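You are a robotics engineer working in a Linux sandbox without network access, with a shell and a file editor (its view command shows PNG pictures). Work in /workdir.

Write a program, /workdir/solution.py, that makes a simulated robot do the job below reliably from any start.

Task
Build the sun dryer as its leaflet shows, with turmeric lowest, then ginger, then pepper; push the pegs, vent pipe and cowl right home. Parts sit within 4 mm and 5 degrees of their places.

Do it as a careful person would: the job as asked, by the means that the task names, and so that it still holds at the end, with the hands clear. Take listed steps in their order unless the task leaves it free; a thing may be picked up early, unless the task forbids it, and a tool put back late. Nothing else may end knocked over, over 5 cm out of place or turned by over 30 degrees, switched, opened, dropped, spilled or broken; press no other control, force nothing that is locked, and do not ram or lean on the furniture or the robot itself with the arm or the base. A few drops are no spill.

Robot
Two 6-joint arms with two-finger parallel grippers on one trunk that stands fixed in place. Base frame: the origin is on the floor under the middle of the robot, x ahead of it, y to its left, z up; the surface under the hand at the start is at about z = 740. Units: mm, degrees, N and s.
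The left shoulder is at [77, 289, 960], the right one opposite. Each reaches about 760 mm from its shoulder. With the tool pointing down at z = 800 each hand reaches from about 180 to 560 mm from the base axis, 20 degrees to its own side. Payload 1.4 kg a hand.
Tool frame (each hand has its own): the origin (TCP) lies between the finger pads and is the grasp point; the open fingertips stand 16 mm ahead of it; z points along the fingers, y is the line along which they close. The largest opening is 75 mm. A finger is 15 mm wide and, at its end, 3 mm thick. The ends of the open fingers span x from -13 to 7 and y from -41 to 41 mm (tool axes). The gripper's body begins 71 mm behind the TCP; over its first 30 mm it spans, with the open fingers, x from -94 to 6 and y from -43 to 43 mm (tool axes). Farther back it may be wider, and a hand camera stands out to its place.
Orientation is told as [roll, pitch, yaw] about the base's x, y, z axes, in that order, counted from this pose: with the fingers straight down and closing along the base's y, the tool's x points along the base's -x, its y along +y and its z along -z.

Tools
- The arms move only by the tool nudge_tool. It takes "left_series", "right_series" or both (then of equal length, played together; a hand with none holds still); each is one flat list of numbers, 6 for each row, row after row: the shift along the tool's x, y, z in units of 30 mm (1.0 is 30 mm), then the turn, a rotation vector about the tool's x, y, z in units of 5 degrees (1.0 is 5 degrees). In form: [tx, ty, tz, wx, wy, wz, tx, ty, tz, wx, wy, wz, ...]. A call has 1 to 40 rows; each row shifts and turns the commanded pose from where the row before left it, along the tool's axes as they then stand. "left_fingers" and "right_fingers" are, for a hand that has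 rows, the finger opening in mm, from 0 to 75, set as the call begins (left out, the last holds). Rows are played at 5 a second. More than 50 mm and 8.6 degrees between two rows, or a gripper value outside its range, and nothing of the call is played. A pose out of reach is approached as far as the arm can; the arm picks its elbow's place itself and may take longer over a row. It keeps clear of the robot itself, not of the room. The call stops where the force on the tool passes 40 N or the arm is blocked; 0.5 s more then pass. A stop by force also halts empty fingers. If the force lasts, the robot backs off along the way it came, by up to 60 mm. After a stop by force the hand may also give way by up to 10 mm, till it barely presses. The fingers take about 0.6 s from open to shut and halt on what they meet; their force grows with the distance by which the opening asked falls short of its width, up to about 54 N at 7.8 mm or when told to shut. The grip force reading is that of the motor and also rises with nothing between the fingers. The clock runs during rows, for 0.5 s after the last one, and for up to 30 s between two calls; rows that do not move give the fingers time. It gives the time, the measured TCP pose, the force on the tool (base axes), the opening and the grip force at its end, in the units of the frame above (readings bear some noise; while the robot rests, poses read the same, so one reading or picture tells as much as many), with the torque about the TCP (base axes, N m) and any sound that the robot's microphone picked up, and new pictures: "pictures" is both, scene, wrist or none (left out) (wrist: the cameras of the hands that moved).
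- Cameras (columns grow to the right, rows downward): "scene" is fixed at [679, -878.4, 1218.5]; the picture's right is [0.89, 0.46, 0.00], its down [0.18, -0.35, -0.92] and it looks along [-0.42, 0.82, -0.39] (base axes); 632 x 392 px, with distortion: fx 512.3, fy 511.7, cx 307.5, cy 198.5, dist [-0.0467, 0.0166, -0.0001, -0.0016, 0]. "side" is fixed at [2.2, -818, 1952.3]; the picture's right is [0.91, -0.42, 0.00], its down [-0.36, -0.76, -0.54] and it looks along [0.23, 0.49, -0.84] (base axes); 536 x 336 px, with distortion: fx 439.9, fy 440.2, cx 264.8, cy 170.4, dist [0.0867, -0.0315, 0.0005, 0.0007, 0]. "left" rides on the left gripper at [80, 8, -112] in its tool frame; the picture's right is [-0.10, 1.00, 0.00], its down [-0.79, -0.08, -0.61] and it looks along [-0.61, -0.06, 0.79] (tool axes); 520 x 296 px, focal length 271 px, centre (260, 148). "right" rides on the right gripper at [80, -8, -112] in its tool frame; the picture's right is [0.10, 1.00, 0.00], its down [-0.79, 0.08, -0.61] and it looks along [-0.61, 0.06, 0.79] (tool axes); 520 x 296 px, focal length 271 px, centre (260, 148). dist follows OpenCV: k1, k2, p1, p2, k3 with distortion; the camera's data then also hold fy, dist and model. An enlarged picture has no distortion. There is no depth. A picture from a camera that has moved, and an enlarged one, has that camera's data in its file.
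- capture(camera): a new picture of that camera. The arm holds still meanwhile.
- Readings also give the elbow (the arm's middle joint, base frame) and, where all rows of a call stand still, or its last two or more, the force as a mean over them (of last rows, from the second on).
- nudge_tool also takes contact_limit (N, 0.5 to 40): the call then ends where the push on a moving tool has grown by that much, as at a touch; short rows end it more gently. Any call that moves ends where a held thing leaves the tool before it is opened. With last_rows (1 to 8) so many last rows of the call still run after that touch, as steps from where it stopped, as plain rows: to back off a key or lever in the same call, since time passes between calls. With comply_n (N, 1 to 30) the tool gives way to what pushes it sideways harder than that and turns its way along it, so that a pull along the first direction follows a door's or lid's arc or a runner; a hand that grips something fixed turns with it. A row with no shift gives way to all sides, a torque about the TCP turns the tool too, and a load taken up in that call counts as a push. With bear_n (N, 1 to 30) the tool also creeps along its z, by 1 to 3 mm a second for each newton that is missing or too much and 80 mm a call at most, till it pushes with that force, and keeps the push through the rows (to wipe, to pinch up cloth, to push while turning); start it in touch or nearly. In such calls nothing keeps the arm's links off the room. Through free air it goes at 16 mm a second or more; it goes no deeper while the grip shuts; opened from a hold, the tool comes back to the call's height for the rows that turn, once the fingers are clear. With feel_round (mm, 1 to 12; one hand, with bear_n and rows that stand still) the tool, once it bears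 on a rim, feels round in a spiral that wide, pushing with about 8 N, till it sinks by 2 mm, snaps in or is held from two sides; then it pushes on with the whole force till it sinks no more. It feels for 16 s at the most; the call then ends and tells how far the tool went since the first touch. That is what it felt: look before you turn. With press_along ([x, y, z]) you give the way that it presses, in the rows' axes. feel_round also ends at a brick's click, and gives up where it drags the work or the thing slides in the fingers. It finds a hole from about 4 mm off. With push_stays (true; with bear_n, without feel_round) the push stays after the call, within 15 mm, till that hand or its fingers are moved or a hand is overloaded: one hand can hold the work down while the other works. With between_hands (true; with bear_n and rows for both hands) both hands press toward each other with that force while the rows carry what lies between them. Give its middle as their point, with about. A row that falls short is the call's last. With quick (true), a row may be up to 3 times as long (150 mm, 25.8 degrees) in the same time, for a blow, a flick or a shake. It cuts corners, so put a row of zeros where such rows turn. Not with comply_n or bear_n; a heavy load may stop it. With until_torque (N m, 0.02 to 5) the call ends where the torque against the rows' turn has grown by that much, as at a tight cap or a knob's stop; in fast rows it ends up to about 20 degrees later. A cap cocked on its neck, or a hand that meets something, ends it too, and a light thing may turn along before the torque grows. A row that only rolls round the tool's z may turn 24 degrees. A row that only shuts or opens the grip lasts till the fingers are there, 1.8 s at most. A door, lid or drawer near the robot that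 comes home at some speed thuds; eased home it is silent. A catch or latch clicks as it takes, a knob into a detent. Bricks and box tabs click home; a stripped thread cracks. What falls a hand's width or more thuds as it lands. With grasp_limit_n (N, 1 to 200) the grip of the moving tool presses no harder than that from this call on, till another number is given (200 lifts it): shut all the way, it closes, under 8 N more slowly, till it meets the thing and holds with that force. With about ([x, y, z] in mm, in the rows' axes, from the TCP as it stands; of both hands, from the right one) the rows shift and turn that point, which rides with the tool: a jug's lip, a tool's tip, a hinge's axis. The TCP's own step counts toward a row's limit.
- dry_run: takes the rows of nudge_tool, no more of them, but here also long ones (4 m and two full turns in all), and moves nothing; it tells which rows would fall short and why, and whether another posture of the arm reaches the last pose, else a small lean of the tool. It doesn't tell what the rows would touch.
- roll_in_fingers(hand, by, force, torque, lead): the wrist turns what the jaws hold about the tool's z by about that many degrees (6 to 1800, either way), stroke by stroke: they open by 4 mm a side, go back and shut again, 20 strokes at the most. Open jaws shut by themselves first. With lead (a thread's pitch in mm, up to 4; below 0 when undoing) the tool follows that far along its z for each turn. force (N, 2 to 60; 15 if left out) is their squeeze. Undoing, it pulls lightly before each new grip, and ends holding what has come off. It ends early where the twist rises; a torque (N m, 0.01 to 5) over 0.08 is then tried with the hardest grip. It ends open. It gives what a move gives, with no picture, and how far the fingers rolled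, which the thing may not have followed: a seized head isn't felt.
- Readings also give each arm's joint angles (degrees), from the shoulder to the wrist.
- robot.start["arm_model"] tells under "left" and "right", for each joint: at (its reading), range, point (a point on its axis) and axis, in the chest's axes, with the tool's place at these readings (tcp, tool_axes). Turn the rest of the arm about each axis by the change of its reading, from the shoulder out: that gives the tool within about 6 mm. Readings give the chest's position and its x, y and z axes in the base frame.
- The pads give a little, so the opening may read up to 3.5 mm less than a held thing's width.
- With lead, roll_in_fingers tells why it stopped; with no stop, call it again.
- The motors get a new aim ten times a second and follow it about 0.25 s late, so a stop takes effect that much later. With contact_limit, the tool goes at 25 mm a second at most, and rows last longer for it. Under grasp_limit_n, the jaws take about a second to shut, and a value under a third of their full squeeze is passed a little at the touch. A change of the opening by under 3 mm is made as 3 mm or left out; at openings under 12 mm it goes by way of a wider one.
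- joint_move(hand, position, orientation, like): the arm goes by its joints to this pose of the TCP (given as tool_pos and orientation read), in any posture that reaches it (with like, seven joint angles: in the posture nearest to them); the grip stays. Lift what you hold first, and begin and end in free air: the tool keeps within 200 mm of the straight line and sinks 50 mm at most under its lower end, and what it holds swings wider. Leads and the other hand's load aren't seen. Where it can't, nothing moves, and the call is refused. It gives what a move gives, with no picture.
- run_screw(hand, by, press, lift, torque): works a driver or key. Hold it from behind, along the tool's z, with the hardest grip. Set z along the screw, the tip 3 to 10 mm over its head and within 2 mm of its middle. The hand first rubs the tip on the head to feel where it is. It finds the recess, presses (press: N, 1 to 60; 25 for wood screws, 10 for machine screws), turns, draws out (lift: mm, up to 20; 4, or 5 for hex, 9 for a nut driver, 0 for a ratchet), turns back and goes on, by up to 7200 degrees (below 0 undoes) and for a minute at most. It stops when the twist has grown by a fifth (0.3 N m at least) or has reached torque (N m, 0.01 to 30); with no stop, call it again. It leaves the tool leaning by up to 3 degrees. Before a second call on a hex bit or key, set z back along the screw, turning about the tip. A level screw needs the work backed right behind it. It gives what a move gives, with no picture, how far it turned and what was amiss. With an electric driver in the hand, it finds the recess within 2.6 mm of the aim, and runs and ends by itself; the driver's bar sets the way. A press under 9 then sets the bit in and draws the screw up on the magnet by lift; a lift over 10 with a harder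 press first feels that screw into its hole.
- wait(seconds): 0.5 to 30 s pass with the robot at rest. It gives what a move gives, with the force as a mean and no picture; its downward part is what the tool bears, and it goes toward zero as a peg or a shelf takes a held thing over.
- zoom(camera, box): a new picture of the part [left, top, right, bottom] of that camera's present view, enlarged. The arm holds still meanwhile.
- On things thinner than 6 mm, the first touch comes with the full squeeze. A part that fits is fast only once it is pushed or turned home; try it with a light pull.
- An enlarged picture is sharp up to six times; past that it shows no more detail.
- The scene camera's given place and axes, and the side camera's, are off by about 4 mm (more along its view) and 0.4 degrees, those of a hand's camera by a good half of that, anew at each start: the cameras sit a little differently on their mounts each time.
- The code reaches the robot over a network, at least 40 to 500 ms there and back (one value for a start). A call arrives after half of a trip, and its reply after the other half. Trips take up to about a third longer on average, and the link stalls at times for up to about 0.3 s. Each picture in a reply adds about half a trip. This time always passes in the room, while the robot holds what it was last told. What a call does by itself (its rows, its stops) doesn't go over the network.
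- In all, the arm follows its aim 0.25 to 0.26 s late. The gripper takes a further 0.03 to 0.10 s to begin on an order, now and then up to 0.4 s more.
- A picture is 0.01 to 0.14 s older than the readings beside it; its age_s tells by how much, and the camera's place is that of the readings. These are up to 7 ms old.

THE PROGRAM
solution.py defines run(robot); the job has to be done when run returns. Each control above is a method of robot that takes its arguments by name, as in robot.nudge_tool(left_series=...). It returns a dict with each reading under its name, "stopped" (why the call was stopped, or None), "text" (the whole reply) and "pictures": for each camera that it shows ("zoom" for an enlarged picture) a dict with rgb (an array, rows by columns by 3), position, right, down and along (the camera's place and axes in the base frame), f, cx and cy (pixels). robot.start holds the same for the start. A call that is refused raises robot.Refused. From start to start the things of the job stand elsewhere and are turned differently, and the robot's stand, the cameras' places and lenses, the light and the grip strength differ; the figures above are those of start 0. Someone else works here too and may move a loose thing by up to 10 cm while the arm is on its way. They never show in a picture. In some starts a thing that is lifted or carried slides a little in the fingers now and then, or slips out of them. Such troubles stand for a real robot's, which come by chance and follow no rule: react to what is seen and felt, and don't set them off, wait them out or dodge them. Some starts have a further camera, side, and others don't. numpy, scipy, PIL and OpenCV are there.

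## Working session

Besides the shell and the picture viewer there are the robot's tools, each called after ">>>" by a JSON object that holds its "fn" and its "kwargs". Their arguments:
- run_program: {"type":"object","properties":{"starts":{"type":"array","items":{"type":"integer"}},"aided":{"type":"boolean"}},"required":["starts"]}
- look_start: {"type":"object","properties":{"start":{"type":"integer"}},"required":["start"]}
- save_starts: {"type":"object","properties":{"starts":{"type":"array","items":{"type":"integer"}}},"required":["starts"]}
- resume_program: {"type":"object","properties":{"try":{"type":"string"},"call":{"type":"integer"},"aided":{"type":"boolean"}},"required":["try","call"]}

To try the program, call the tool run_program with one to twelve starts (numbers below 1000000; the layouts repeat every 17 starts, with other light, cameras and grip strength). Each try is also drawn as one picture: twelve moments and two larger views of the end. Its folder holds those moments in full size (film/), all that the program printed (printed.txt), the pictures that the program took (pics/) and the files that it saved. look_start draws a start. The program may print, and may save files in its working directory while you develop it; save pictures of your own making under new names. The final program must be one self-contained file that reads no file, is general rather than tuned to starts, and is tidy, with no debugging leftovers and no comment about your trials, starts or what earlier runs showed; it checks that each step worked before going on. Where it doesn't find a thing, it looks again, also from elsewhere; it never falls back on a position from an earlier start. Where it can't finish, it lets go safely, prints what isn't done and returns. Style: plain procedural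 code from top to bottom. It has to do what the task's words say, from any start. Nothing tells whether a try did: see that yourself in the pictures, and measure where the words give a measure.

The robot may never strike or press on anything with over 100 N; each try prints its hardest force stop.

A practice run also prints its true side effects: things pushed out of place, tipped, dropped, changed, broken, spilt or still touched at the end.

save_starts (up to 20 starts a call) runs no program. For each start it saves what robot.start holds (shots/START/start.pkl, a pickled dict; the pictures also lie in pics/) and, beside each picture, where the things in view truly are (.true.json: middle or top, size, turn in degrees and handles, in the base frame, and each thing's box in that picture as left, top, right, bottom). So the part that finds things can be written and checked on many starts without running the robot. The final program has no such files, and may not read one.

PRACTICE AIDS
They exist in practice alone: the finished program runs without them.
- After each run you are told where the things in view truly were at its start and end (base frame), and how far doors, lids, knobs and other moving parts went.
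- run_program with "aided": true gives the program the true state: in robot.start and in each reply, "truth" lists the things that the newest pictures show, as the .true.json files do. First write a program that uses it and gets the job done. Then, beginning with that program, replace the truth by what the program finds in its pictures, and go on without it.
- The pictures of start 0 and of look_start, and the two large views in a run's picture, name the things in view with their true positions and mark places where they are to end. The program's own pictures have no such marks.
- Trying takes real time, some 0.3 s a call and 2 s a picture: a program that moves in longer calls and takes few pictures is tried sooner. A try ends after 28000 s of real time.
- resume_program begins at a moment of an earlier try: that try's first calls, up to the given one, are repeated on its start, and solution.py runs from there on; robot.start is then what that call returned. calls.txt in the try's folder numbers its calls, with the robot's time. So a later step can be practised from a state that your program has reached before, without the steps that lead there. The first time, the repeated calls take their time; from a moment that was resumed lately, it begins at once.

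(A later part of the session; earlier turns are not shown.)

```bash
cd /workdir; sed -n 2060,2330p runs/045_start241/log.txt | cut -c1-200
```

```text
      fit right f979 peg 1 m0.83 n353 w2.7 d0.7mm 0.8deg
      fit scene f3050 peg 1 m0.99 n168 w0.8 d0.2mm 0.1deg
  place peg 1 [0.83 0.99] (np.float64(0.15593283754589968), np.float64(0.5796361533284545))
    truth peg 1 in base [-175.15   55.42    7.68] est [-174.68   56.36    7.13] yaw -161.00 est -160.70 tilt 0 [740.0, 754.0] [47.0, 14.0, 14.0]
  [519] 896s nudge_tool right n11 51.2mm pos[271.8, -42.5, 780.4] F[0.4, 2.5, -1.2] gap25.5 g0.2 
  miss 0.61
  [520] 896s zoom camera=right box=[199, 64, 370, 162]
    snap 520
      fit right f819 peg 1 m0.93 n225 w2.7 d1.5mm 0.1deg
  place peg 1 [0.93] (np.float64(0.5534447013810416), np.float64(0.10012125246383889))
  miss 1.49
  [521] 898s nudge_tool right n1 4.2mm pos[269.9, -40.2, 781.1] F[-0.5, -2.9, 0.3] gap25.5 g0.0 
  miss 0.87
  [522] 899s nudge_tool right n4 19.2mm pos[269.0, -39.8, 763.0] F[0.1, -0.8, 1.4] gap25.5 g0.1 contact_limit=14
  miss 0.74
  before grip [ 0.06  0.21  0.7  -0.05  0.1   0.07]
  [523] 901s nudge_tool right n3 0.0mm pos[268.6, -40.9, 762.5] F[-0.21, -1.92, 1.72] gap16.7 g54.2 grasp_limit_n=200 right_fingers=0.0
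  [524] 902s nudge_tool right n3 18.9mm pos[267.7, -39.7, 778.1] F[1.2, 0.1, -1.8] gap16.7 g54.2 
  [525] 904s nudge_tool right n5 29.2mm pos[272.1, -40.8, 807.2] F[0.7, 0.9, -1.0] gap16.7 g54.2 
  [526] 904s zoom camera=right box=[193, 59, 384, 168]
  [527] 904s zoom camera=scene box=[302, 195, 408, 260]
    snap 527
    snap 527b
      fit right f736 peg 1 m0.94 n237 w7.4 d1.3mm 2.5deg
  grip peg 1 [0.94] slid [ 0.42 -0.01 -0.22  0.75  2.3   0.67]
  [528] 908s nudge_tool right n13 106.5mm pos[256.5, -31.9, 910.8] F[1.9, 1.7, 0.5] gap16.7 g54.0 
  [529] 917s nudge_tool right n40 144.4mm pos[317.2, -138.1, 975.6] F[1.0, 0.7, 0.8] gap16.7 g54.2 
  [530] 917s zoom camera=scene box=[284, 137, 389, 203]
  [531] 917s zoom camera=right box=[199, 57, 392, 167]
    snap 531
    snap 531b
      fit right f730 base m0.81 n66 w1.1 d0.6mm 0.2deg
      fit scene f3015 roof m0.78 n265 w1.0 d0.2mm 0.1deg
      fit scene f3015 ginger m0.12 n37 w1.2 d0.1mm 0.7deg
      fit scene f3015 side 2 m0.77 n76 w1.1 d0.0mm 0.1deg
      fit scene f3015 back m0.64 n63 w1.0 d0.0mm 0.1deg
      fit right f730 roof m0.86 n82 w1.4 d0.5mm 0.0deg
      fit right f730 pepper m0.53 n51 w1.8 d0.5mm 0.1deg
      fit right f730 side 2 m0.95 n75 w2.2 d0.2mm 0.1deg
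      fit scene f3015 peg 1 m0.83 n147 w3.1 d1.5mm 2.8deg
      fit right f730 peg 1 m0.74 n183 w4.3 d0.9mm 0.5deg
      fit right f730 peg 1 m0.77 n222 w6.2 d1.0mm 0.5deg
      fit scene f3015 peg 1 m0.75 n148 w1.7 d2.1mm 0.9deg
  grip peg 1 [0.83 0.74] slid [ 0.58 -0.06  0.53  0.17 -0.05 -0.12]
  doubt 0.50 helper False
  [532] 920s nudge_tool right n6 25.5mm pos[317.7, -136.4, 950.6] F[-1.2, 0.4, -0.6] gap16.7 g54.5 
  miss 0.89
  [533] 920s zoom camera=scene box=[284, 142, 389, 208]
  [534] 920s zoom camera=right box=[207, 59, 399, 168]
    snap 534
    snap 534b
      fit right f734 base m0.72 n62 w1.2 d0.6mm 0.2deg
      fit right f734 base m0.72 n62 w1.2 d0.6mm 0.2deg
      fit right f734 base m0.72 n62 w14.5 d0.6mm 0.3deg
      fit right f734 base m0.72 n62 w14.5 d0.6mm 0.3deg
      fit scene f3015 roof m0.78 n264 w1.0 d0.1mm 0.1deg
      fit scene f3015 side 2 m0.75 n88 w1.1 d0.1mm 0.1deg
      fit scene f3015 pane m0.98 n15 w1.1 d0.3mm 0.2deg
      fit scene f3015 ginger m0.38 n132 w1.4 d0.5mm 0.6deg
      fit scene f3015 back m0.59 n63 w0.9 d0.0mm 0.1deg
      fit right f734 roof m0.93 n75 w1.6 d0.4mm 0.0deg
      fit right f734 side 2 m0.92 n85 w2.2 d0.1mm 0.1deg
      fit right f734 pepper m0.60 n14 w2.2 d0.1mm 0.1deg
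      fit scene f3015 peg 1 m0.85 n147 w2.7 d0.6mm 1.3deg
      fit right f734 peg 1 m0.75 n210 w4.2 d0.7mm 0.7deg
  grip peg 1 [0.85 0.75] slid [ 1.12 -0.07  0.44  0.27 -2.02 -0.09]
  doubt 0.49 helper False
    truth peg 1 in base [-119.     -0.62  179.  ] est [-119.02    0.02  179.56] yaw 0.00 est 0.20 tilt 1 [912.0, 926.0] [47.0, 14.0, 14.0]
== checkpoint hover peg 1 call 534 cpu 47 wall 992
  miss 0.69
  miss 15.07
  [535] 923s nudge_tool right n3 15.3mm pos[320.0, -136.6, 935.8] F[0.0, 0.3, 1.4] gap16.7 g53.3 
  miss 0.81
  [536] 924s nudge_tool right n1 1.1mm pos[320.6, -137.5, 935.9] F[-3.3, 1.8, 0.3] gap16.7 g54.3 
  miss 0.28
  [537] 926s nudge_tool right n2 5.4mm pos[324.6, -137.5, 935.9] F[-2.2, 0.7, -0.3] gap16.7 g53.9 contact_limit=16
  at [-15.     0.07   0.46] lag 0.12 [ 0.19 -0.12 -0.21  0.29  0.19  0.34]
  [538] 927s nudge_tool right n2 4.3mm pos[328.0, -137.6, 936.0] F[-2.4, 0.6, -0.4] gap16.7 g54.1 contact_limit=16
  at [-11.     0.05   0.47] lag 0.75 [ 0.1  -0.75 -0.31 -0.01 -0.07 -0.24]
  [539] 928s nudge_tool right n2 5.1mm pos[332.2, -138.0, 935.6] F[-1.7, 0.5, -0.8] gap16.7 g54.3 contact_limit=16
  at [-7.    0.03  0.48] lag 0.59 [-0.26 -0.59 -0.21  0.25  0.    0.41]
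  [540] 929s nudge_tool right n2 7.5mm pos[339.6, -138.4, 935.1] F[-3.8, 1.3, -0.7] gap16.7 g54.1 contact_limit=16
  at [0.  0.  0.5] lag 0.18 [-0.79 -0.18  0.14 -0.18  0.07 -0.22]
  [541] 929s zoom camera=scene box=[279, 145, 385, 210]
  [542] 929s zoom camera=right box=[193, 57, 384, 166]
    snap 542
    snap 542b
      fit right f736 base m1.00 n27 w1.6 d0.9mm 0.0deg
      fit scene f3049 roof m0.77 n275 w1.0 d0.3mm 0.0deg
      fit scene f3049 side 2 m0.67 n89 w1.1 d0.2mm 0.4deg
      fit scene f3049 pane m0.82 n18 w1.0 d0.1mm 0.1deg
      fit scene f3049 ginger m0.37 n150 w1.5 d0.7mm 0.5deg
      fit scene f3049 back m0.61 n62 w1.0 d0.0mm 0.1deg
      fit right f736 roof m0.77 n89 w1.8 d0.8mm 0.0deg
      fit right f736 side 2 m0.96 n76 w2.5 d0.4mm 0.1deg
      fit right f736 pepper m0.69 n20 w2.6 d0.2mm 0.1deg
      fit scene f3049 peg 1 m0.88 n101 w2.7 d0.3mm 0.4deg
      fit right f736 peg 1 m0.80 n139 w4.2 d1.3mm 0.6deg
  grip peg 1 [0.88 0.8 ] slid [ 0.91 -0.14  0.51  0.47 -1.15 -0.4 ]
  doubt 0.45 helper False
  held misfit 0.50 1.11
  lead [ 0.28  2.51  0.22 -0.54 -0.22 -0.24]
  [543] 932s nudge_tool right n3 0.0mm pos[340.6, -138.2, 936.3] F[-0.9, 0.19, -0.94] gap24.7 g0.1 right_fingers=25.0
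  [544] 933s nudge_tool right n3 19.2mm pos[340.3, -138.2, 955.1] F[0.1, 0.8, -1.7] gap24.7 g0.0 
  [545] 935s nudge_tool right n3 23.4mm pos[341.9, -138.0, 978.4] F[-0.4, -0.2, -1.4] gap24.7 g0.1 
  [546] 935s zoom camera=right box=[202, 72, 350, 156]
  [547] 935s zoom camera=scene box=[279, 145, 385, 210]
    snap 547
      fit right f953 roof m0.71 n90 w2.0 d1.1mm 0.1deg
      fit right f953 side 2 m0.96 n44 w2.0 d0.1mm 0.0deg
      fit right f953 base m1.00 n49 w1.0 d0.5mm 0.1deg
    snap 547b
      fit scene f3049 roof m0.77 n278 w0.7 d0.2mm 0.0deg
      fit scene f3049 side 2 m0.72 n88 w0.7 d0.1mm 0.0deg
      fit scene f3049 pane m0.84 n18 w0.7 d0.1mm 0.0deg
      fit scene f3049 ginger m0.37 n150 w1.5 d0.4mm 0.8deg
      fit scene f3049 back m0.62 n62 w1.0 d0.0mm 0.1deg
      fit right f953 peg 1 m0.75 n182 w4.6 d3.0mm 0.6deg
      fit scene f3049 peg 1 m0.86 n110 w1.5 d1.9mm 0.8deg
  result peg 1 [0.75 0.86] (np.float64(0.3865892704312137), np.float64(0.7738409657207859))
    truth peg 1 in base [-96.22  -0.57 163.87] est [-96.01  -0.25 164.2 ] yaw 0.00 est 0.20 tilt 0 [897.0, 911.0] [47.0, 14.0, 14.0]
  pinch right 14.14 5.70 852 [  -3.01   -6.53   20.1  -121.9   119.05   -1.04]
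  [548] 945s nudge_tool right n40 104.4mm pos[355.0, -121.7, 959.7] F[-0.4, -0.8, 0.6] gap74.9 g0.2 right_fingers=75.0
  [549] 946s nudge_tool right n3 2.2mm pos[357.1, -119.5, 961.2] F[-3.0, -2.1, -1.5] gap74.9 g0.1 right_fingers=75.0
  miss 3.50
  [550] 947s nudge_tool right n2 11.9mm pos[355.9, -118.8, 950.6] F[1.4, 0.2, 1.1] gap74.9 g0.0 
  miss 0.37
  [551] 947s zoom camera=right box=[115, 14, 395, 174]
  [552] 947s zoom camera=scene box=[274, 145, 379, 210]
    snap 552
      fit right f502 peg 1 m0.86 n141 w1.6 d0.9mm 0.5deg
      fit right f502 roof m0.83 n191 w1.0 d1.1mm 0.2deg
      fit right f502 side 2 m0.67 n81 w1.1 d0.1mm 0.0deg
      fit right f502 pepper m0.51 n29 w0.9 d0.2mm 0.0deg
      fit right f502 pane m0.91 n52 w1.3 d0.4mm 0.2deg
    snap 552b
      fit scene f3058 peg 1 m0.87 n111 w0.7 d0.1mm 0.2deg
      fit scene f3058 roof m0.75 n302 w0.6 d0.1mm 0.0deg
      fit scene f3058 side 2 m0.74 n87 w0.7 d0.2mm 0.1deg
      fit scene f3058 pane m0.96 n19 w0.7 d0.2mm 0.0deg
      fit scene f3058 pepper m0.75 n15 w1.1 d0.1mm 0.2deg
      fit scene f3058 ginger m0.37 n180 w1.5 d0.5mm 0.9deg
      fit scene f3058 back m0.58 n64 w1.0 d0.0mm 0.1deg
  miss 1.18
  [553] 950s nudge_tool right n1 2.1mm pos[356.5, -120.3, 949.7] F[1.2, 2.5, -0.9] gap74.9 g0.1 
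  miss 1.48
  [554] 951s nudge_tool right n1 2.0mm pos[357.3, -121.3, 949.5] F[1.2, 2.2, 1.5] gap74.9 g0.1 
  miss 0.40
  [555] 952s nudge_tool right n5 18.0mm pos[357.6, -121.8, 933.0] F[0.2, 0.2, -0.2] gap74.9 g0.1 contact_limit=14
  miss 1.44
  [556] 953s nudge_tool right n1 2.0mm pos[358.5, -121.3, 932.4] F[-2.6, -1.1, -0.9] gap74.9 g0.0 
  miss 0.61
== checkpoint pinch peg 1 call 556 cpu 48 wall 1026
  [557] 960s nudge_tool right n3 0.0mm pos[356.5, -121.5, 932.9] F[0.15, 1.08, 4.07] gap33.1 g53.7 grasp_limit_n=200 right_fingers=0.0
  [558] 961s nudge_tool right n3 0.0mm pos[356.3, -121.6, 932.9] F[0.35, 1.19, 4.33] gap33.1 g53.9 grasp_limit_n=200 right_fingers=0.0
  [559] 962s nudge_tool right n3 0.0mm pos[356.9, -121.7, 932.8] F[-0.02, 1.3, 4.05] gap33.8 g16.2 grasp_limit_n=15 right_fingers=0.0
  [560] 964s nudge_tool right n3 0.0mm pos[357.0, -121.7, 932.8] F[-1.99, -0.27, 0.52] gap33.8 g7.0 grasp_limit_n=4 right_fingers=0.0
  [561] 966s nudge_tool right n3 0.0mm pos[358.4, -120.9, 932.7] F[-1.01, 0.23, 1.07] gap52.1 g0.0 grasp_limit_n=4 right_fingers=52.0
  [562] 967s nudge_tool right n3 0.0mm pos[358.4, -121.0, 932.6] F[-0.59, 0.33, 1.18] gap52.1 g0.0 grasp_limit_n=200 right_fingers=52.0
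  [563] 968s nudge_tool right n3 19.9mm pos[358.3, -121.5, 950.2] F[-0.5, -0.2, -1.7] gap52.1 g0.1 
  [564] 970s nudge_tool right n4 24.7mm pos[360.0, -121.9, 975.4] F[-0.8, 0.4, -1.3] gap52.1 g0.0 
  [565] 970s zoom camera=right box=[183, 35, 341, 125]
  [566] 970s zoom camera=scene box=[274, 144, 379, 210]
    snap 566
      fit right f892 roof m0.71 n145 w1.9 d1.4mm 0.1deg
      fit right f892 side 2 m0.78 n73 w1.8 d1.0mm 0.1deg
      fit right f892 pane m0.77 n54 w1.4 d0.8mm 0.2deg
      fit right f892 pepper m0.53 n41 w1.4 d0.0mm 0.1deg
    snap 566b
      fit scene f3015 roof m0.75 n301 w0.6 d0.8mm 0.1deg
      fit scene f3015 side 2 m0.57 n83 w0.7 d0.4mm 0.3deg
      fit scene f3015 pane m0.91 n19 w0.7 d0.2mm 0.0deg
      fit scene f3015 pepper m0.76 n16 w0.7 d0.2mm 0.1deg
      fit scene f3015 ginger m0.36 n186 w1.5 d0.4mm 0.6deg
      fit scene f3015 side 1 m0.84 n12 w1.6 d0.2mm 0.1deg
      fit scene f3015 back m0.64 n64 w1.0 d0.0mm 0.0deg
      fit right f892 peg 1 m0.91 n201 w5.3 d0.8mm 0.9deg
      fit scene f3015 peg 1 m0.98 n101 w1.0 d0.9mm 0.5deg
  pinched 33.10 [0.91 0.98] [-1.14 -0.33 -0.16  0.   -0.03  0.49]
    truth peg 1 in base [-84.11  -0.2  163.94] est [-83.03  -0.2  164.32] yaw 0.00 est 0.50 tilt 0 [897.0, 911.0] [47.0, 14.0, 14.0]
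  home? peg 1 0.82 0.50
PLAN peg 2 right 18.59 base [ -5.14  -0.    13.42 175.75  -0.   -38.96]
== checkpoint peg 2 call 566 cpu 49 wall 1049
  [567] 978s nudge_tool right n31 174.9mm pos[274.3, -226.6, 871.5] F[0.2, 1.1, 1.5] gap25.8 g0.1 right_fingers=26.0
  [568] 981s nudge_tool right n11 49.3mm pos[289.9, -239.8, 827.6] F[-0.7, 0.6, 1.4] gap25.8 g0.0 right_fingers=26.0
  [569] 981s capture camera=scene
  [570] 981s capture camera=right
    snap 570
      fit scene f512 shelf m0.74 n264 w0.3 d0.2mm 0.0deg
      fit scene f512 base m0.86 n162 w0.1 d0.1mm 0.0deg
      fit scene f512 side 1 m0.69 n63 w0.2 d0.0mm 0.0deg
      fit scene f512 side 2 m0.64 n46 w0.1 d0.1mm 0.0deg
      fit scene f512 pane m0.86 n58 w0.1 d0.2mm 0.0deg
      fit scene f512 roof m0.69 n196 w0.1 d0.2mm 0.0deg
      fit scene f512 turmeric m0.53 n51 w0.2 d0.4mm 0.3deg
      fit scene f512 ginger m0.32 n47 w0.2 d0.3mm 0.1deg
      fit scene f512 leaflet m0.67 n264 w0.1 d0.1mm 0.1deg
      fit scene f512 pipe m0.92 n51 w0.1 d0.1mm 0.0deg
      fit scene f512 cowl m0.88 n82 w0.1 d0.1mm 0.0deg
      fit scene f512 peg 1 m0.78 n19 w0.1 d0.0mm 0.0deg
    snap 570b
      fit right f271 base m0.88 n190 w0.8 d0.4mm 0.1deg
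      fit right f271 holder m0.94 n189 w0.3 d0.6mm 0.0deg
      fit right f271 side 2 m0.90 n14 w0.7 d0.0mm 0.0deg
  [571] 981s zoom camera=right box=[178, 2, 352, 101]
  [572] 981s zoom camera=scene box=[309, 191, 414, 257]
    snap 572
    snap 572b
      fit right f810 peg 2 m0.84 n355 w2.5 d0.3mm 0.3deg
      fit scene f3008 peg 2 m0.99 n125 w0.7 d0.4mm 0.0deg
  place peg 2 [0.84 0.99] (np.float64(0.36876154233820535), np.float64(0.22180869186729066))
    truth peg 2 in base [-149.   -131.      6.95] est [-149.52 -130.91    6.53] yaw 142.00 est 142.10 tilt 0 [740.0, 754.0] [47.0, 14.0, 14.0]
  [573] 986s nudge_tool right n7 26.4mm pos[282.2, -231.9, 848.8] F[-0.9, 0.2, -1.8] gap25.8 g0.0 
  [574] 989s nudge_tool right n13 82.8mm pos[339.3, -289.8, 855.8] F[-2.1, 0.3, -0.8] gap25.8 g0.1 
  [575] 992s nudge_tool right n11 51.0mm pos[340.2, -287.0, 805.6] F[0.0, -0.6, 0.9] gap25.8 g0.1 
  [576] 995s nudge_tool right n10 44.3mm pos[312.0, -258.0, 788.5] F[0.2, -0.4, 1.7] gap25.8 g0.0 
  miss 0.78
  [577] 995s zoom camera=right box=[149, 0, 388, 136]
    snap 577
      fit right f590 peg 2 m0.80 n320 w2.3 d0.6mm 0.1deg
  place peg 2 [0.8] (np.float64(0.19666485032336076), np.float64(0.09816161434171873))
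  miss 0.52
  [578] 997s nudge_tool right n4 18.8mm pos[312.0, -256.7, 771.0] F[-0.4, -0.9, 2.1] gap25.8 g0.0 contact_limit=14
  miss 1.19
  before grip [ 0.47 -0.74  0.8  -0.13  0.27 -0.12]
  [579] 999s nudge_tool right n3 0.0mm pos[311.5, -257.2, 770.3] F[0.15, -0.14, 0.49] gap12.9 g53.8 grasp_limit_n=200 right_fingers=0.0
  [580] 1000s nudge_tool right n3 17.3mm pos[311.7, -257.2, 786.3] F[-0.1, -1.0, -3.1] gap12.9 g54.0 
  [581] 1002s nudge_tool right n5 27.7mm pos[313.7, -258.5, 814.2] F[1.3, 1.1, -2.0] gap12.9 g54.0 
  [582] 1002s zoom camera=right box=[140, 20, 395, 165]
  [583] 1002s zoom camera=scene box=[309, 177, 414, 242]
    snap 583
    snap 583b
      fit right f553 peg 2 m0.73 n248 w4.1 d0.6mm 0.5deg
      fit scene f3058 peg 2 m0.85 n94 w1.3 d0.9mm 0.2deg
      fit scene f3058 peg 2 m0.87 n95 w3.0 d0.6mm 0.9deg
      fit right f553 peg 2 m0.73 n244 w2.2 d0.9mm 0.6deg
      fit right f553 peg 2 m0.72 n248 w19.5 d0.7mm 0.4deg
      fit scene f3058 peg 2 m0.85 n94 w1.4 d1.0mm 0.3deg
      fit scene f3058 peg 2 m0.86 n95 w16.0 d0.7mm 1.1deg
      fit right f553 peg 2 m0.73 n245 w2.7 d1.0mm 0.7deg
  grip peg 2 [0.87 0.73] slid [-0.28  0.05 -0.05  0.59 -0.01  0.08]
  [584] 1006s nudge_tool right n7 31.5mm pos[313.7, -288.4, 827.0] F[2.4, 1.4, -2.1] gap12.9 g53.9 
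  [585] 1011s nudge_tool right n22 339.2mm pos[562.1, -172.6, 1023.5] F[-4.1, -1.5, -2.8] gap12.9 g53.7 
  [586] 1014s nudge_tool right n13 78.7mm pos[581.1, -118.2, 970.6] F[5.6, 1.1, 1.2] gap12.9 g53.9 
  [587] 1014s zoom camera=scene box=[209, 134, 314, 199]
  [588] 1014s zoom camera=right box=[140, 0, 409, 153]
    snap 588
    snap 588b
      fit scene f3058 roof m0.73 n293 w1.0 d0.5mm 0.1deg
      fit scene f3058 pane m0.86 n27 w0.9 d0.3mm 0.1deg
      fit scene f3058 pepper m0.63 n34 w0.9 d0.5mm 0.1deg
      fit scene f3058 side 1 m0.75 n91 w1.2 d0.2mm 0.3deg
      fit scene f3058 back m0.52 n38 w0.9 d0.0mm 0.1deg
      fit right f524 roof m0.07 n56 w1.7 d0.1mm 0.0deg
      fit scene f3058 peg 2 m0.59 n122 w3.1 d4.3mm 0.1deg
      fit right f524 peg 2 m0.65 n231 w3.1 d1.1mm 0.5deg
      fit right f524 peg 2 m0.65 n231 w3.1 d1.1mm 0.5deg
      fit scene f3058 peg 2 m0.45 n120 w1.5 d1.6mm 0.1deg
      fit scene f3058 peg 2 m0.85 n127 w18.7 d8.3mm 0.6deg
      fit right f524 peg 2 m0.27 n277 w2.3 d1.0mm 2.6deg
      fit right f524 peg 2 m0.65 n231 w18.4 d1.5mm 0.6deg
      fit scene f3058 peg 2 m0.46 n116 w1.7 d1.2mm 0.1deg
  grip peg 2 [0.59 0.65] slid [-0.58  0.12  0.59  0.61 -0.49 -0.08]
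  doubt 0.98 helper False
  [589] 1017s nudge_tool right n6 23.1mm pos[582.8, -115.6, 951.4] F[4.0, 0.2, 0.7] gap12.9 g54.5 
  miss 1.88
  [590] 1018s nudge_tool right n1 5.4mm pos[583.7, -119.7, 949.1] F[-5.8, -1.9, -0.5] gap12.9 g54.0 
  miss 0.76
  [591] 1018s zoom camera=scene box=[209, 138, 314, 203]
  [592] 1018s zoom camera=right box=[123, 0, 424, 171]
    snap 592
```

```bash
cd /workdir; cat src/30_filter.py src/45_looking.py src/70_motion.py
```

```text
# ---------------------------------------------------------------- the filter

# An arm's errors: six joint offsets, the give of joints 2 to 6 (degrees per N m), and two backlash widths.
ARM_MEAN = np.array([0, 0, 0, 0, 0, 0, 0.04, 0.02, 0.31, 0.47, 0.47, 0.13, 0.12])
ARM_SPREAD = np.array([0.5, 0.5, 0.5, 3.5, 2.0, 2.0, 0.02, 0.04, 0.08, 0.15, 0.2, 0.03, 0.03])
TOOL_SLACK = spread(0.3, 0.05)


def allocate(count):
    start = len(W['x'])
    W['x'] = np.r_[W['x'], np.zeros(count)]
    W['P'] = np.pad(W['P'], (0, count))
    return slice(start, start + count)


def put(name, parent, pose, cov):
    """Starts the estimate of a frame afresh: its pose in its parent and the covariance in its own axes."""
    at = W['nodes'][name]['at'] if name in W['nodes'] else allocate(6)
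    W['nodes'][name] = dict(parent=parent, pose=from_twist(to_twist(pose)), at=at)
    W['x'][at] = W['P'][at] = W['P'][:, at] = 0
    W['P'][at, at] = cov


def loosen(name, cov):
    at = W['nodes'][name]['at']
    W['P'][at, at] += cov


def level_spread(name, pose, mm, degrees):
    """Covariance, in its own axes, of a thing that may have slid and turned on a level surface."""
    A = adjoint(pose)
    A[:3, 3:] = 0
    cov = A.T @ spread((mm, mm, 0.15), (0.08, 0.08, degrees)) @ A
    return without_spin(name, cov)


def without_spin(name, cov):
    if model_of(name)['turns'] == 0:
        cov = cov.copy()
        cov[5] = cov[:, 5] = 0
        cov[5, 5] = 1e-8
    return cov


def start_filter(start):
    W.update(x=np.zeros(0), P=np.zeros((0, 0)), nodes={}, arms={}, state={}, cameras={}, held=dict.fromkeys(HANDS))
    for hand in HANDS:
        W['arms'][hand] = allocate(len(ARM_MEAN))
        W['x'][W['arms'][hand]] = ARM_MEAN
        put('mount ' + hand, None, nominal_mount(hand) @ turn('y', -0.6), np.eye(6))
        put(hand, 'arm', np.eye(4), TOOL_SLACK)
    put('shelf', None, SHELF, spread((7, 4, 1), (0.1, 0.1, 0.3)))
    take_readings(start)
    W.update(aim={hand: W['state'][hand]['read'] for hand in HANDS}, trail=dict.fromkeys(HANDS, np.zeros(6)))
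    for camera in HANDS + ('scene',):
        picture = start['pictures'][camera]
        pose = shift(*picture['position'])
        pose[:3, :3] = Rotation.from_matrix(np.transpose([picture['right'], picture['down'], picture['along']])).as_matrix()
        if camera in HANDS:
            put('eye ' + camera, camera, inv(W['state'][camera]['read']) @ pose, np.eye(6))
        else:
            put('eye ' + camera, None, pose, np.eye(6))
        W['cameras'][camera] = dict(f=picture['f'], cx=picture['cx'], cy=picture['cy'], size=picture['rgb'].shape[1::-1])
    forget_calibration()


def forget_calibration():
    """Keeps the estimates of the robot's errors but gives them their full uncertainty."""
    blocks = [(W['arms'][hand], np.diag(ARM_SPREAD ** 2)) for hand in HANDS]
    blocks += [(W['nodes']['mount ' + hand]['at'], spread((15, 5, 5), (0.3, 0.45, 0.05))) for hand in HANDS]
    blocks += [(W['nodes']['eye ' + camera]['at'], spread((1.5, 1.5, 2.5), 0.2) if camera in HANDS else spread((4, 4, 7), 0.4))
               for camera in W['cameras']]
    for at, cov in blocks:
        W['P'][at] = W['P'][:, at] = 0
        W['P'][at, at] = cov


def take_readings(reply):
    for hand in HANDS:
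        if hand + '_tool_pos' not in reply:
            continue
        roll, pitch, yaw = reply[hand + '_orientation']
        read = shift(*reply[hand + '_tool_pos']) @ turn('z', yaw) @ turn('y', pitch) @ turn('x', roll) @ DOWN
        coarse = np.delete(reply[hand + '_joint angles'], 2)
        q = solve_joints(hand, read, nominal_mount(hand))
        if not np.abs(q - coarse).max() < 1:
            q = coarse
        old = W['state'].get(hand, dict(q=q, play=0.0))
        set_state(hand, dict(read=read, q=q, play=turret_play(old, q), gap=reply[hand + '_finger_gap'],
                             force=np.array(reply[hand + '_ft_force'])))


def turret_play(state, q):
    """Where the first joint stands in its backlash, from -1 to 1, after a move to q."""
    return np.clip(state['play'] - (q[0] - state['q'][0]) / ARM_MEAN[11], -1, 1)


def set_state(hand, state):
    if hand in W['state'] and np.abs(state['q'] - W['state'][hand]['q']).max() > 3:
        put(hand, 'arm', np.eye(4), TOOL_SLACK)
    elif hand in W['state'] and np.abs(state['q'] - W['state'][hand]['q']).max() > 0.2:
        loosen(hand, TOOL_SLACK / 4)
    W['state'][hand] = state


def error_terms(hand, q, play):
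    """The matrix that turns an arm's error figures into the errors of its six joints."""
    name = W['held'][hand]
    load = (model_of(name)['kg'], apply(W['nodes'][name]['pose'], model_of(name)['middle'])[0]) if name else (0.0, (0, 0, 0))
    torques = gravity_torques(hand, q, load)
    return np.column_stack([np.eye(6), np.diag(torques)[:, 1:], np.eye(6)[0] * play, np.tanh(torques / 0.05)])


def true_joints(hand):
    state = W['state'][hand]
    return state['q'] + error_terms(hand, state['q'], state['play']) @ W['x'][W['arms'][hand]]


def locate(name):
    """A frame's pose, and how its twist in the world depends on the filter's state."""
    node = W['nodes'][name]
    if node['parent'] is None:
        T, J = np.eye(4), np.zeros((6, len(W['x'])))
    elif node['parent'] == 'arm':
        state = W['state'][name]
        if 'terms' not in state or state['load'] != W['held'][name]:
            state.update(terms=error_terms(name, state['q'], state['play']), load=W['held'][name])
        mount, J = locate('mount ' + name)
        frames = link_frames(name, state['q'] + state['terms'] @ W['x'][W['arms'][name]], mount)
        points, axes = joint_axes(name, frames)
        J[:, W['arms'][name]] = np.radians(np.hstack([np.cross(points, axes), axes]).T) @ state['terms']
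        T = frames[5]
    else:
        T, J = locate(node['parent'])
    T = T @ node['pose'] @ from_twist(W['x'][node['at']])
    J[:, node['at']] += adjoint(T)
    return T, J


def pose(name):
    return locate(name)[0]


def relative(name, frame):
    """Pose of one frame in another, and its derivative in the former's axes."""
    (A, JA), (B, JB) = locate(name), locate(frame)
    return inv(B) @ A, adjoint(inv(A)) @ (JA - JB)


def doubt(name, frame):
    """Largest standard deviation (mm) of the corners of a thing, as seen from another frame."""
    G = relative(name, frame)[1]
    corners = model_of(name)['corners']
    corners = box(*np.column_stack([corners.min(0), corners.max(0)]).ravel())
    moves = np.array([adjoint(shift(*-corner))[:3] @ G for corner in corners])
    return np.sqrt(np.linalg.eigvalsh(moves @ W['P'] @ np.swapaxes(moves, 1, 2)).max())


def fuse(name, frame, seen, info, pull, floor):
    """Takes in that a thing was seen at a pose in a frame; info and pull are the fit's normal equations there."""
    soften = np.linalg.inv(np.eye(6) + info @ floor)
    info, pull = soften @ info, soften @ pull
    before = W['x'].copy()
    for _ in range(3):
        expected, G = relative(name, frame)
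        gain = W['P'] @ G.T @ np.linalg.inv(np.eye(6) + info @ G @ W['P'] @ G.T)
        W['x'] = before + gain @ (info @ (to_twist(inv(expected) @ seen) + G @ (W['x'] - before)) + pull)
    P = W['P'] - gain @ info @ G @ W['P']
    W['P'] = (P + P.T) / 2
# ---------------------------------------------------------------- looking

GOOD_MATCH = 0.62
FINEST = 5.0  # pixels per mm; larger pictures show details that the models lack


def outline(name):
    corners = model_of(name)['corners']
    return apply(pose(name), box(*np.column_stack([corners.min(0), corners.max(0)]).ravel()))


def snapshot(camera, points=None):
    """A new picture; with points in the world, enlarged to the part that shows them. None if they are out of view."""
    lens = W['cameras'][camera]
    size = np.array(lens['size'], float)
    if points is not None:
        points = apply(inv(pose('eye ' + camera)), points)
        uv = project(lens, points)
        low, high = np.clip(uv.min(0) - 6, 0, size), np.clip(uv.max(0) + 6, 0, size)
        if (high - low).min() < 10:
            return None
        part = size * max(((high - low) / size).max(), 1 / 6, lens['f'] / max(points[:, 2].min(), 1) / FINEST)
        if part[0] < 0.85 * size[0]:
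            corner = np.clip((low + high - part) / 2, 0, size - part)
            reply = control('zoom', camera=camera, box=np.round(np.r_[corner, corner + part]).astype(int).tolist())
            return make_picture(camera, reply['pictures']['zoom'])
    return make_picture(camera, control('capture', camera=camera)['pictures'][camera])


def study(picture, names):
    """Fits things to a picture, the best known first. Gives the fits of those that should show."""
    fits = []
    note_picture(picture, names)  # DEV
    for name in sorted(names, key=lambda name: doubt(name, picture['eye'])) if picture else ():
        fit = fit_thing(picture, name)
        if fit:
            fits.append(fit)
            note_fit(picture, name, fit)  # DEV
            if fit['match'] > GOOD_MATCH:
                accept(picture, name, fit)
    return fits


def study_together(pictures, name, spreads):
    """Fits one thing to several pictures and gives the matches.

    It tries each picture first, and each added covariance, till all fit well. A later covariance has to fit clearly better."""
    before, results = (W['x'], W['P']), []
    for (k, cov), first in itertools.product(enumerate(spreads), range(len(pictures))):
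        W['x'], W['P'] = before[0].copy(), before[1].copy()
        loosen(name, cov)
        fits = [fit for picture in pictures[first:] + pictures[:first] for fit in study(picture, [name])]
        matches = [fit['match'] for fit in fits]
        results.append((sum((fit['match'] - 0.45) * np.sqrt(fit['worth']) for fit in fits) - 1.8 * k, matches, W['x'], W['P']))
        if min(matches, default=1) > 0.75:
            break
    _, matches, W['x'], W['P'] = max(results, key=lambda result: result[0], default=(0, [], *before))
    return matches


def share_seen(camera, points, leave_out):
    scene = stage(camera, leave_out)
    points = apply(scene['to_camera'], points)
    shown = (points[:, 2] > 20) & within(W['cameras'][camera], project(W['cameras'][camera], points), 5)
    return in_sight(points[shown], scene['solids'], scene['balls']).sum() / len(points)


def find_view(hand, points, leave_out, distances):
    """Joint angles from which a hand's camera sees many of the points, or None."""
    eye, count, state = W['nodes']['eye ' + hand]['pose'], 600, W['state'][hand]
    T = (turn('z', RNG.uniform(0, 360, count)) @ turn('y', RNG.uniform(0, 70, count))
         @ turn('z', RNG.uniform(0, 360, count)) @ DOWN @ eye)
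    distance = RNG.uniform(*distances, count)
    T[:, :3, 3] = points.mean(0) - distance[:, None] * (T[:, :3, :3] @ (0, -0.26, 0.97))
    q = joints_for(hand, T @ inv(eye))
    usable = (joint_room(hand, q) > 4) & (clearance(hand, q, gripper_balls(state['gap']), obstacles(hand)) > 28)
    effort = distance / 1500 + np.linalg.norm((q - true_joints(hand)) * JOINT_WEIGHTS, axis=1) / 1500
    errors, scores = true_joints(hand) - state['q'], {}
    for k in np.flatnonzero(usable)[:25]:
        W['state'][hand] = dict(q=q[k] - errors, play=0.0, gap=state['gap'])
        scores[k] = share_seen(hand, points, leave_out) - effort[k]
    W['state'][hand] = state
    return q[max(scores, key=scores.get)] if scores else None
# ---------------------------------------------------------------- moving

ROW_UNITS = np.r_[30.0, 30, 30, np.radians([5, 5, 5])]
STICTION = np.array([0.04, 0.15, 0.1, 0.24, 0.28, 0.26])  # degrees by which a moving joint trails its aim
STIFFNESS = np.array([310.0, 350, 300, 12, 12, 12])  # N m per radian
HARDEST_PUSH = 32


class Setback(Exception):
    """A step did not work; its text says how."""


def control(name, **arguments):
    try:
        reply = getattr(W['robot'], name)(**arguments)
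    except W['robot'].Refused as refusal:
        raise Setback(f'the robot refused: {refusal}') from None
    take_readings(reply)
    W['snaps'] += str(reply.get('heard', '')).count('snap')
    return reply


def nudge(hand, steps, gap=None, **options):
    """Plays steps (poses, each in the tool's axes after the one before) and keeps track of the arm's aim."""
    rows = to_twist(np.asarray(steps)) / ROW_UNITS
    if gap is not None:
        options[hand + '_fingers'] = float(gap)
    reply = control('nudge_tool', **{hand + '_series': rows.ravel().tolist()}, **options)
    aims = [W['aim'][hand]]
    for step in from_twist(rows * ROW_UNITS):
        aims += list(between(aims[-1], aims[-1] @ step, 8))
    W['aim'][hand] = aims[apart(np.array(aims), W['state'][hand]['read'])[0].argmin() if reply['stopped'] else -1]
    if 'measured' in str(reply['stopped']):
        W['aim'][hand] = W['state'][hand]['read']
    return not reply['stopped']


def follow(hand, q, gap=None, **options):
    """Goes through true joint angles, one a row. Tells whether the arm got through without a stop."""
    errors, state, last = W['x'][W['arms'][hand]], W['state'][hand], true_joints(hand)
    play, trail, aims = state['play'], W['trail'][hand], [state['q']]
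    for row in q:
        moving = np.abs(row - last) > 0.04
        trail = np.where(moving, np.sign(row - last) * STICTION, trail)
        play = -np.sign(trail[0]) if moving[0] else play
        last = np.where(moving, row, last)
        aims.append(row - error_terms(hand, row - errors[:6], play) @ errors + trail - W['trail'][hand])
    poses = link_frames(hand, np.array(aims), nominal_mount(hand))[5]
    steps = inv(poses[:-1]) @ poses[1:]
    through = all(nudge(hand, steps[first:first + 40], gap, **options) for first in range(0, len(steps), 40))
    moved = W['state'][hand]['q'] - state['q']
    short = np.clip(W['trail'][hand] + aims[-1] - W['state'][hand]['q'], -STICTION, STICTION)
    W['trail'][hand] = np.where(np.abs(moved) > 0.5, trail, short)
    return through


def eased(count):
    return (1 - np.cos(np.linspace(0, np.pi, count + 1)[1:, None])) / 2


def travel(hand, path, gap=None):
    for goal in path[1:]:
        start = true_joints(hand)
        tool = tool_at(hand, np.linspace(start, goal, 21))
        mm, degrees = apart(tool[:-1], tool[1:])
        count = int(max(20 * mm.max() / 22, 20 * degrees.max() / 4.6, min(mm.sum() / 6, 10))) + 3
        if not follow(hand, start + (goal - start) * eased(count), gap):
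            raise Setback('the arm was stopped on its way')
    W['aim'][hand] = W['state'][hand]['read']


def glide(hand, T, pace=8.0, gap=None, **options):
    """Takes the tool straight to a pose, by pace mm a row. Tells whether that was in reach and met no stop."""
    slack = from_twist(W['x'][W['nodes'][hand]['at']])
    mm, degrees = apart(pose(hand), T)
    q = joints_for(hand, between(pose(hand), T, int(max(mm / pace, 2 * degrees / pace)) + 1) @ inv(slack))
    return joint_room(hand, q).min() > -3 and follow(hand, q, gap, **options)


def miss(hand, T, points, free=(0, 0, 0)):
    """How far points that ride with the tool are from where the pose T puts them, save along a free direction."""
    errors = apply(T @ inv(pose(hand)), points) - points
    return np.linalg.norm(errors - 0.7 * np.outer(errors @ free, free), axis=1).max()


def settle(hand, T, tolerance, free=(0, 0, 1), tries=5):
    """Goes to a pose in free air and corrects what the soft joints leave."""
    name, misses = W['held'][hand], [np.inf]
    for k in range(tries):
        misses.append(miss(hand, T, outline(name) if name else apply(pose(hand), [(0, 0, 10), (0, 0, -30), (20, 0, 0)]), free))
        log('  miss', misses[-1])  # DEV
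        if misses[-1] < tolerance * (1 + k ** 2 / 12):
            break
        if (min(misses[-2:]) > 4.5 and misses[-1] > 0.75 * misses[-2]) or not glide(hand, T, 6):
            raise Setback('something holds the arm up')
    W['aim'][hand] = W['state'][hand]['read']


def set_fingers(hand, gap, **options):
    nudge(hand, [np.eye(4)] * 3, gap, **options)


def relax(hand):
    """Takes the arm's aim back to where the tool is, so that it no longer presses."""
    log('  lead', tw(inv(W['state'][hand]['read']) @ W['aim'][hand]))  # DEV
    mm, degrees = apart(W['aim'][hand], W['state'][hand]['read'])
    if mm > 3:
        poses = np.concatenate([[W['aim'][hand]], between(W['aim'][hand], W['state'][hand]['read'], int(mm / 10 + degrees / 4) + 2)])
        nudge(hand, inv(poses[:-1]) @ poses[1:])


def press_down(hand, point):
    """Pushes straight down at a point, harder by steps, until something snaps. Tells whether it did.

    Each joint's aim leads by its share of the torque, so that the soft wrist pushes without tilting the tool."""
    points, axes = joint_axes(hand, link_frames(hand, true_joints(hand), pose('mount ' + hand)))
    lead = np.degrees((axes * np.cross((point - points) / 1000, (0, 0, -1))).sum(1) / STIFFNESS)
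    start, snaps, force = W['state'][hand]['q'], W['snaps'], 0

    def ramp(forces):
        poses = link_frames(hand, start + np.outer(forces, lead), nominal_mount(hand))[5]
        return nudge(hand, inv(poses[:-1]) @ poses[1:])

    while force < HARDEST_PUSH and W['snaps'] == snaps:
        force += 4
        if not ramp(force - np.array([4, 2, 0, 0, 0])):
            return W['snaps'] > snaps
    ramp(np.linspace(force, 0, force // 3 + 2))
    return W['snaps'] > snaps
```

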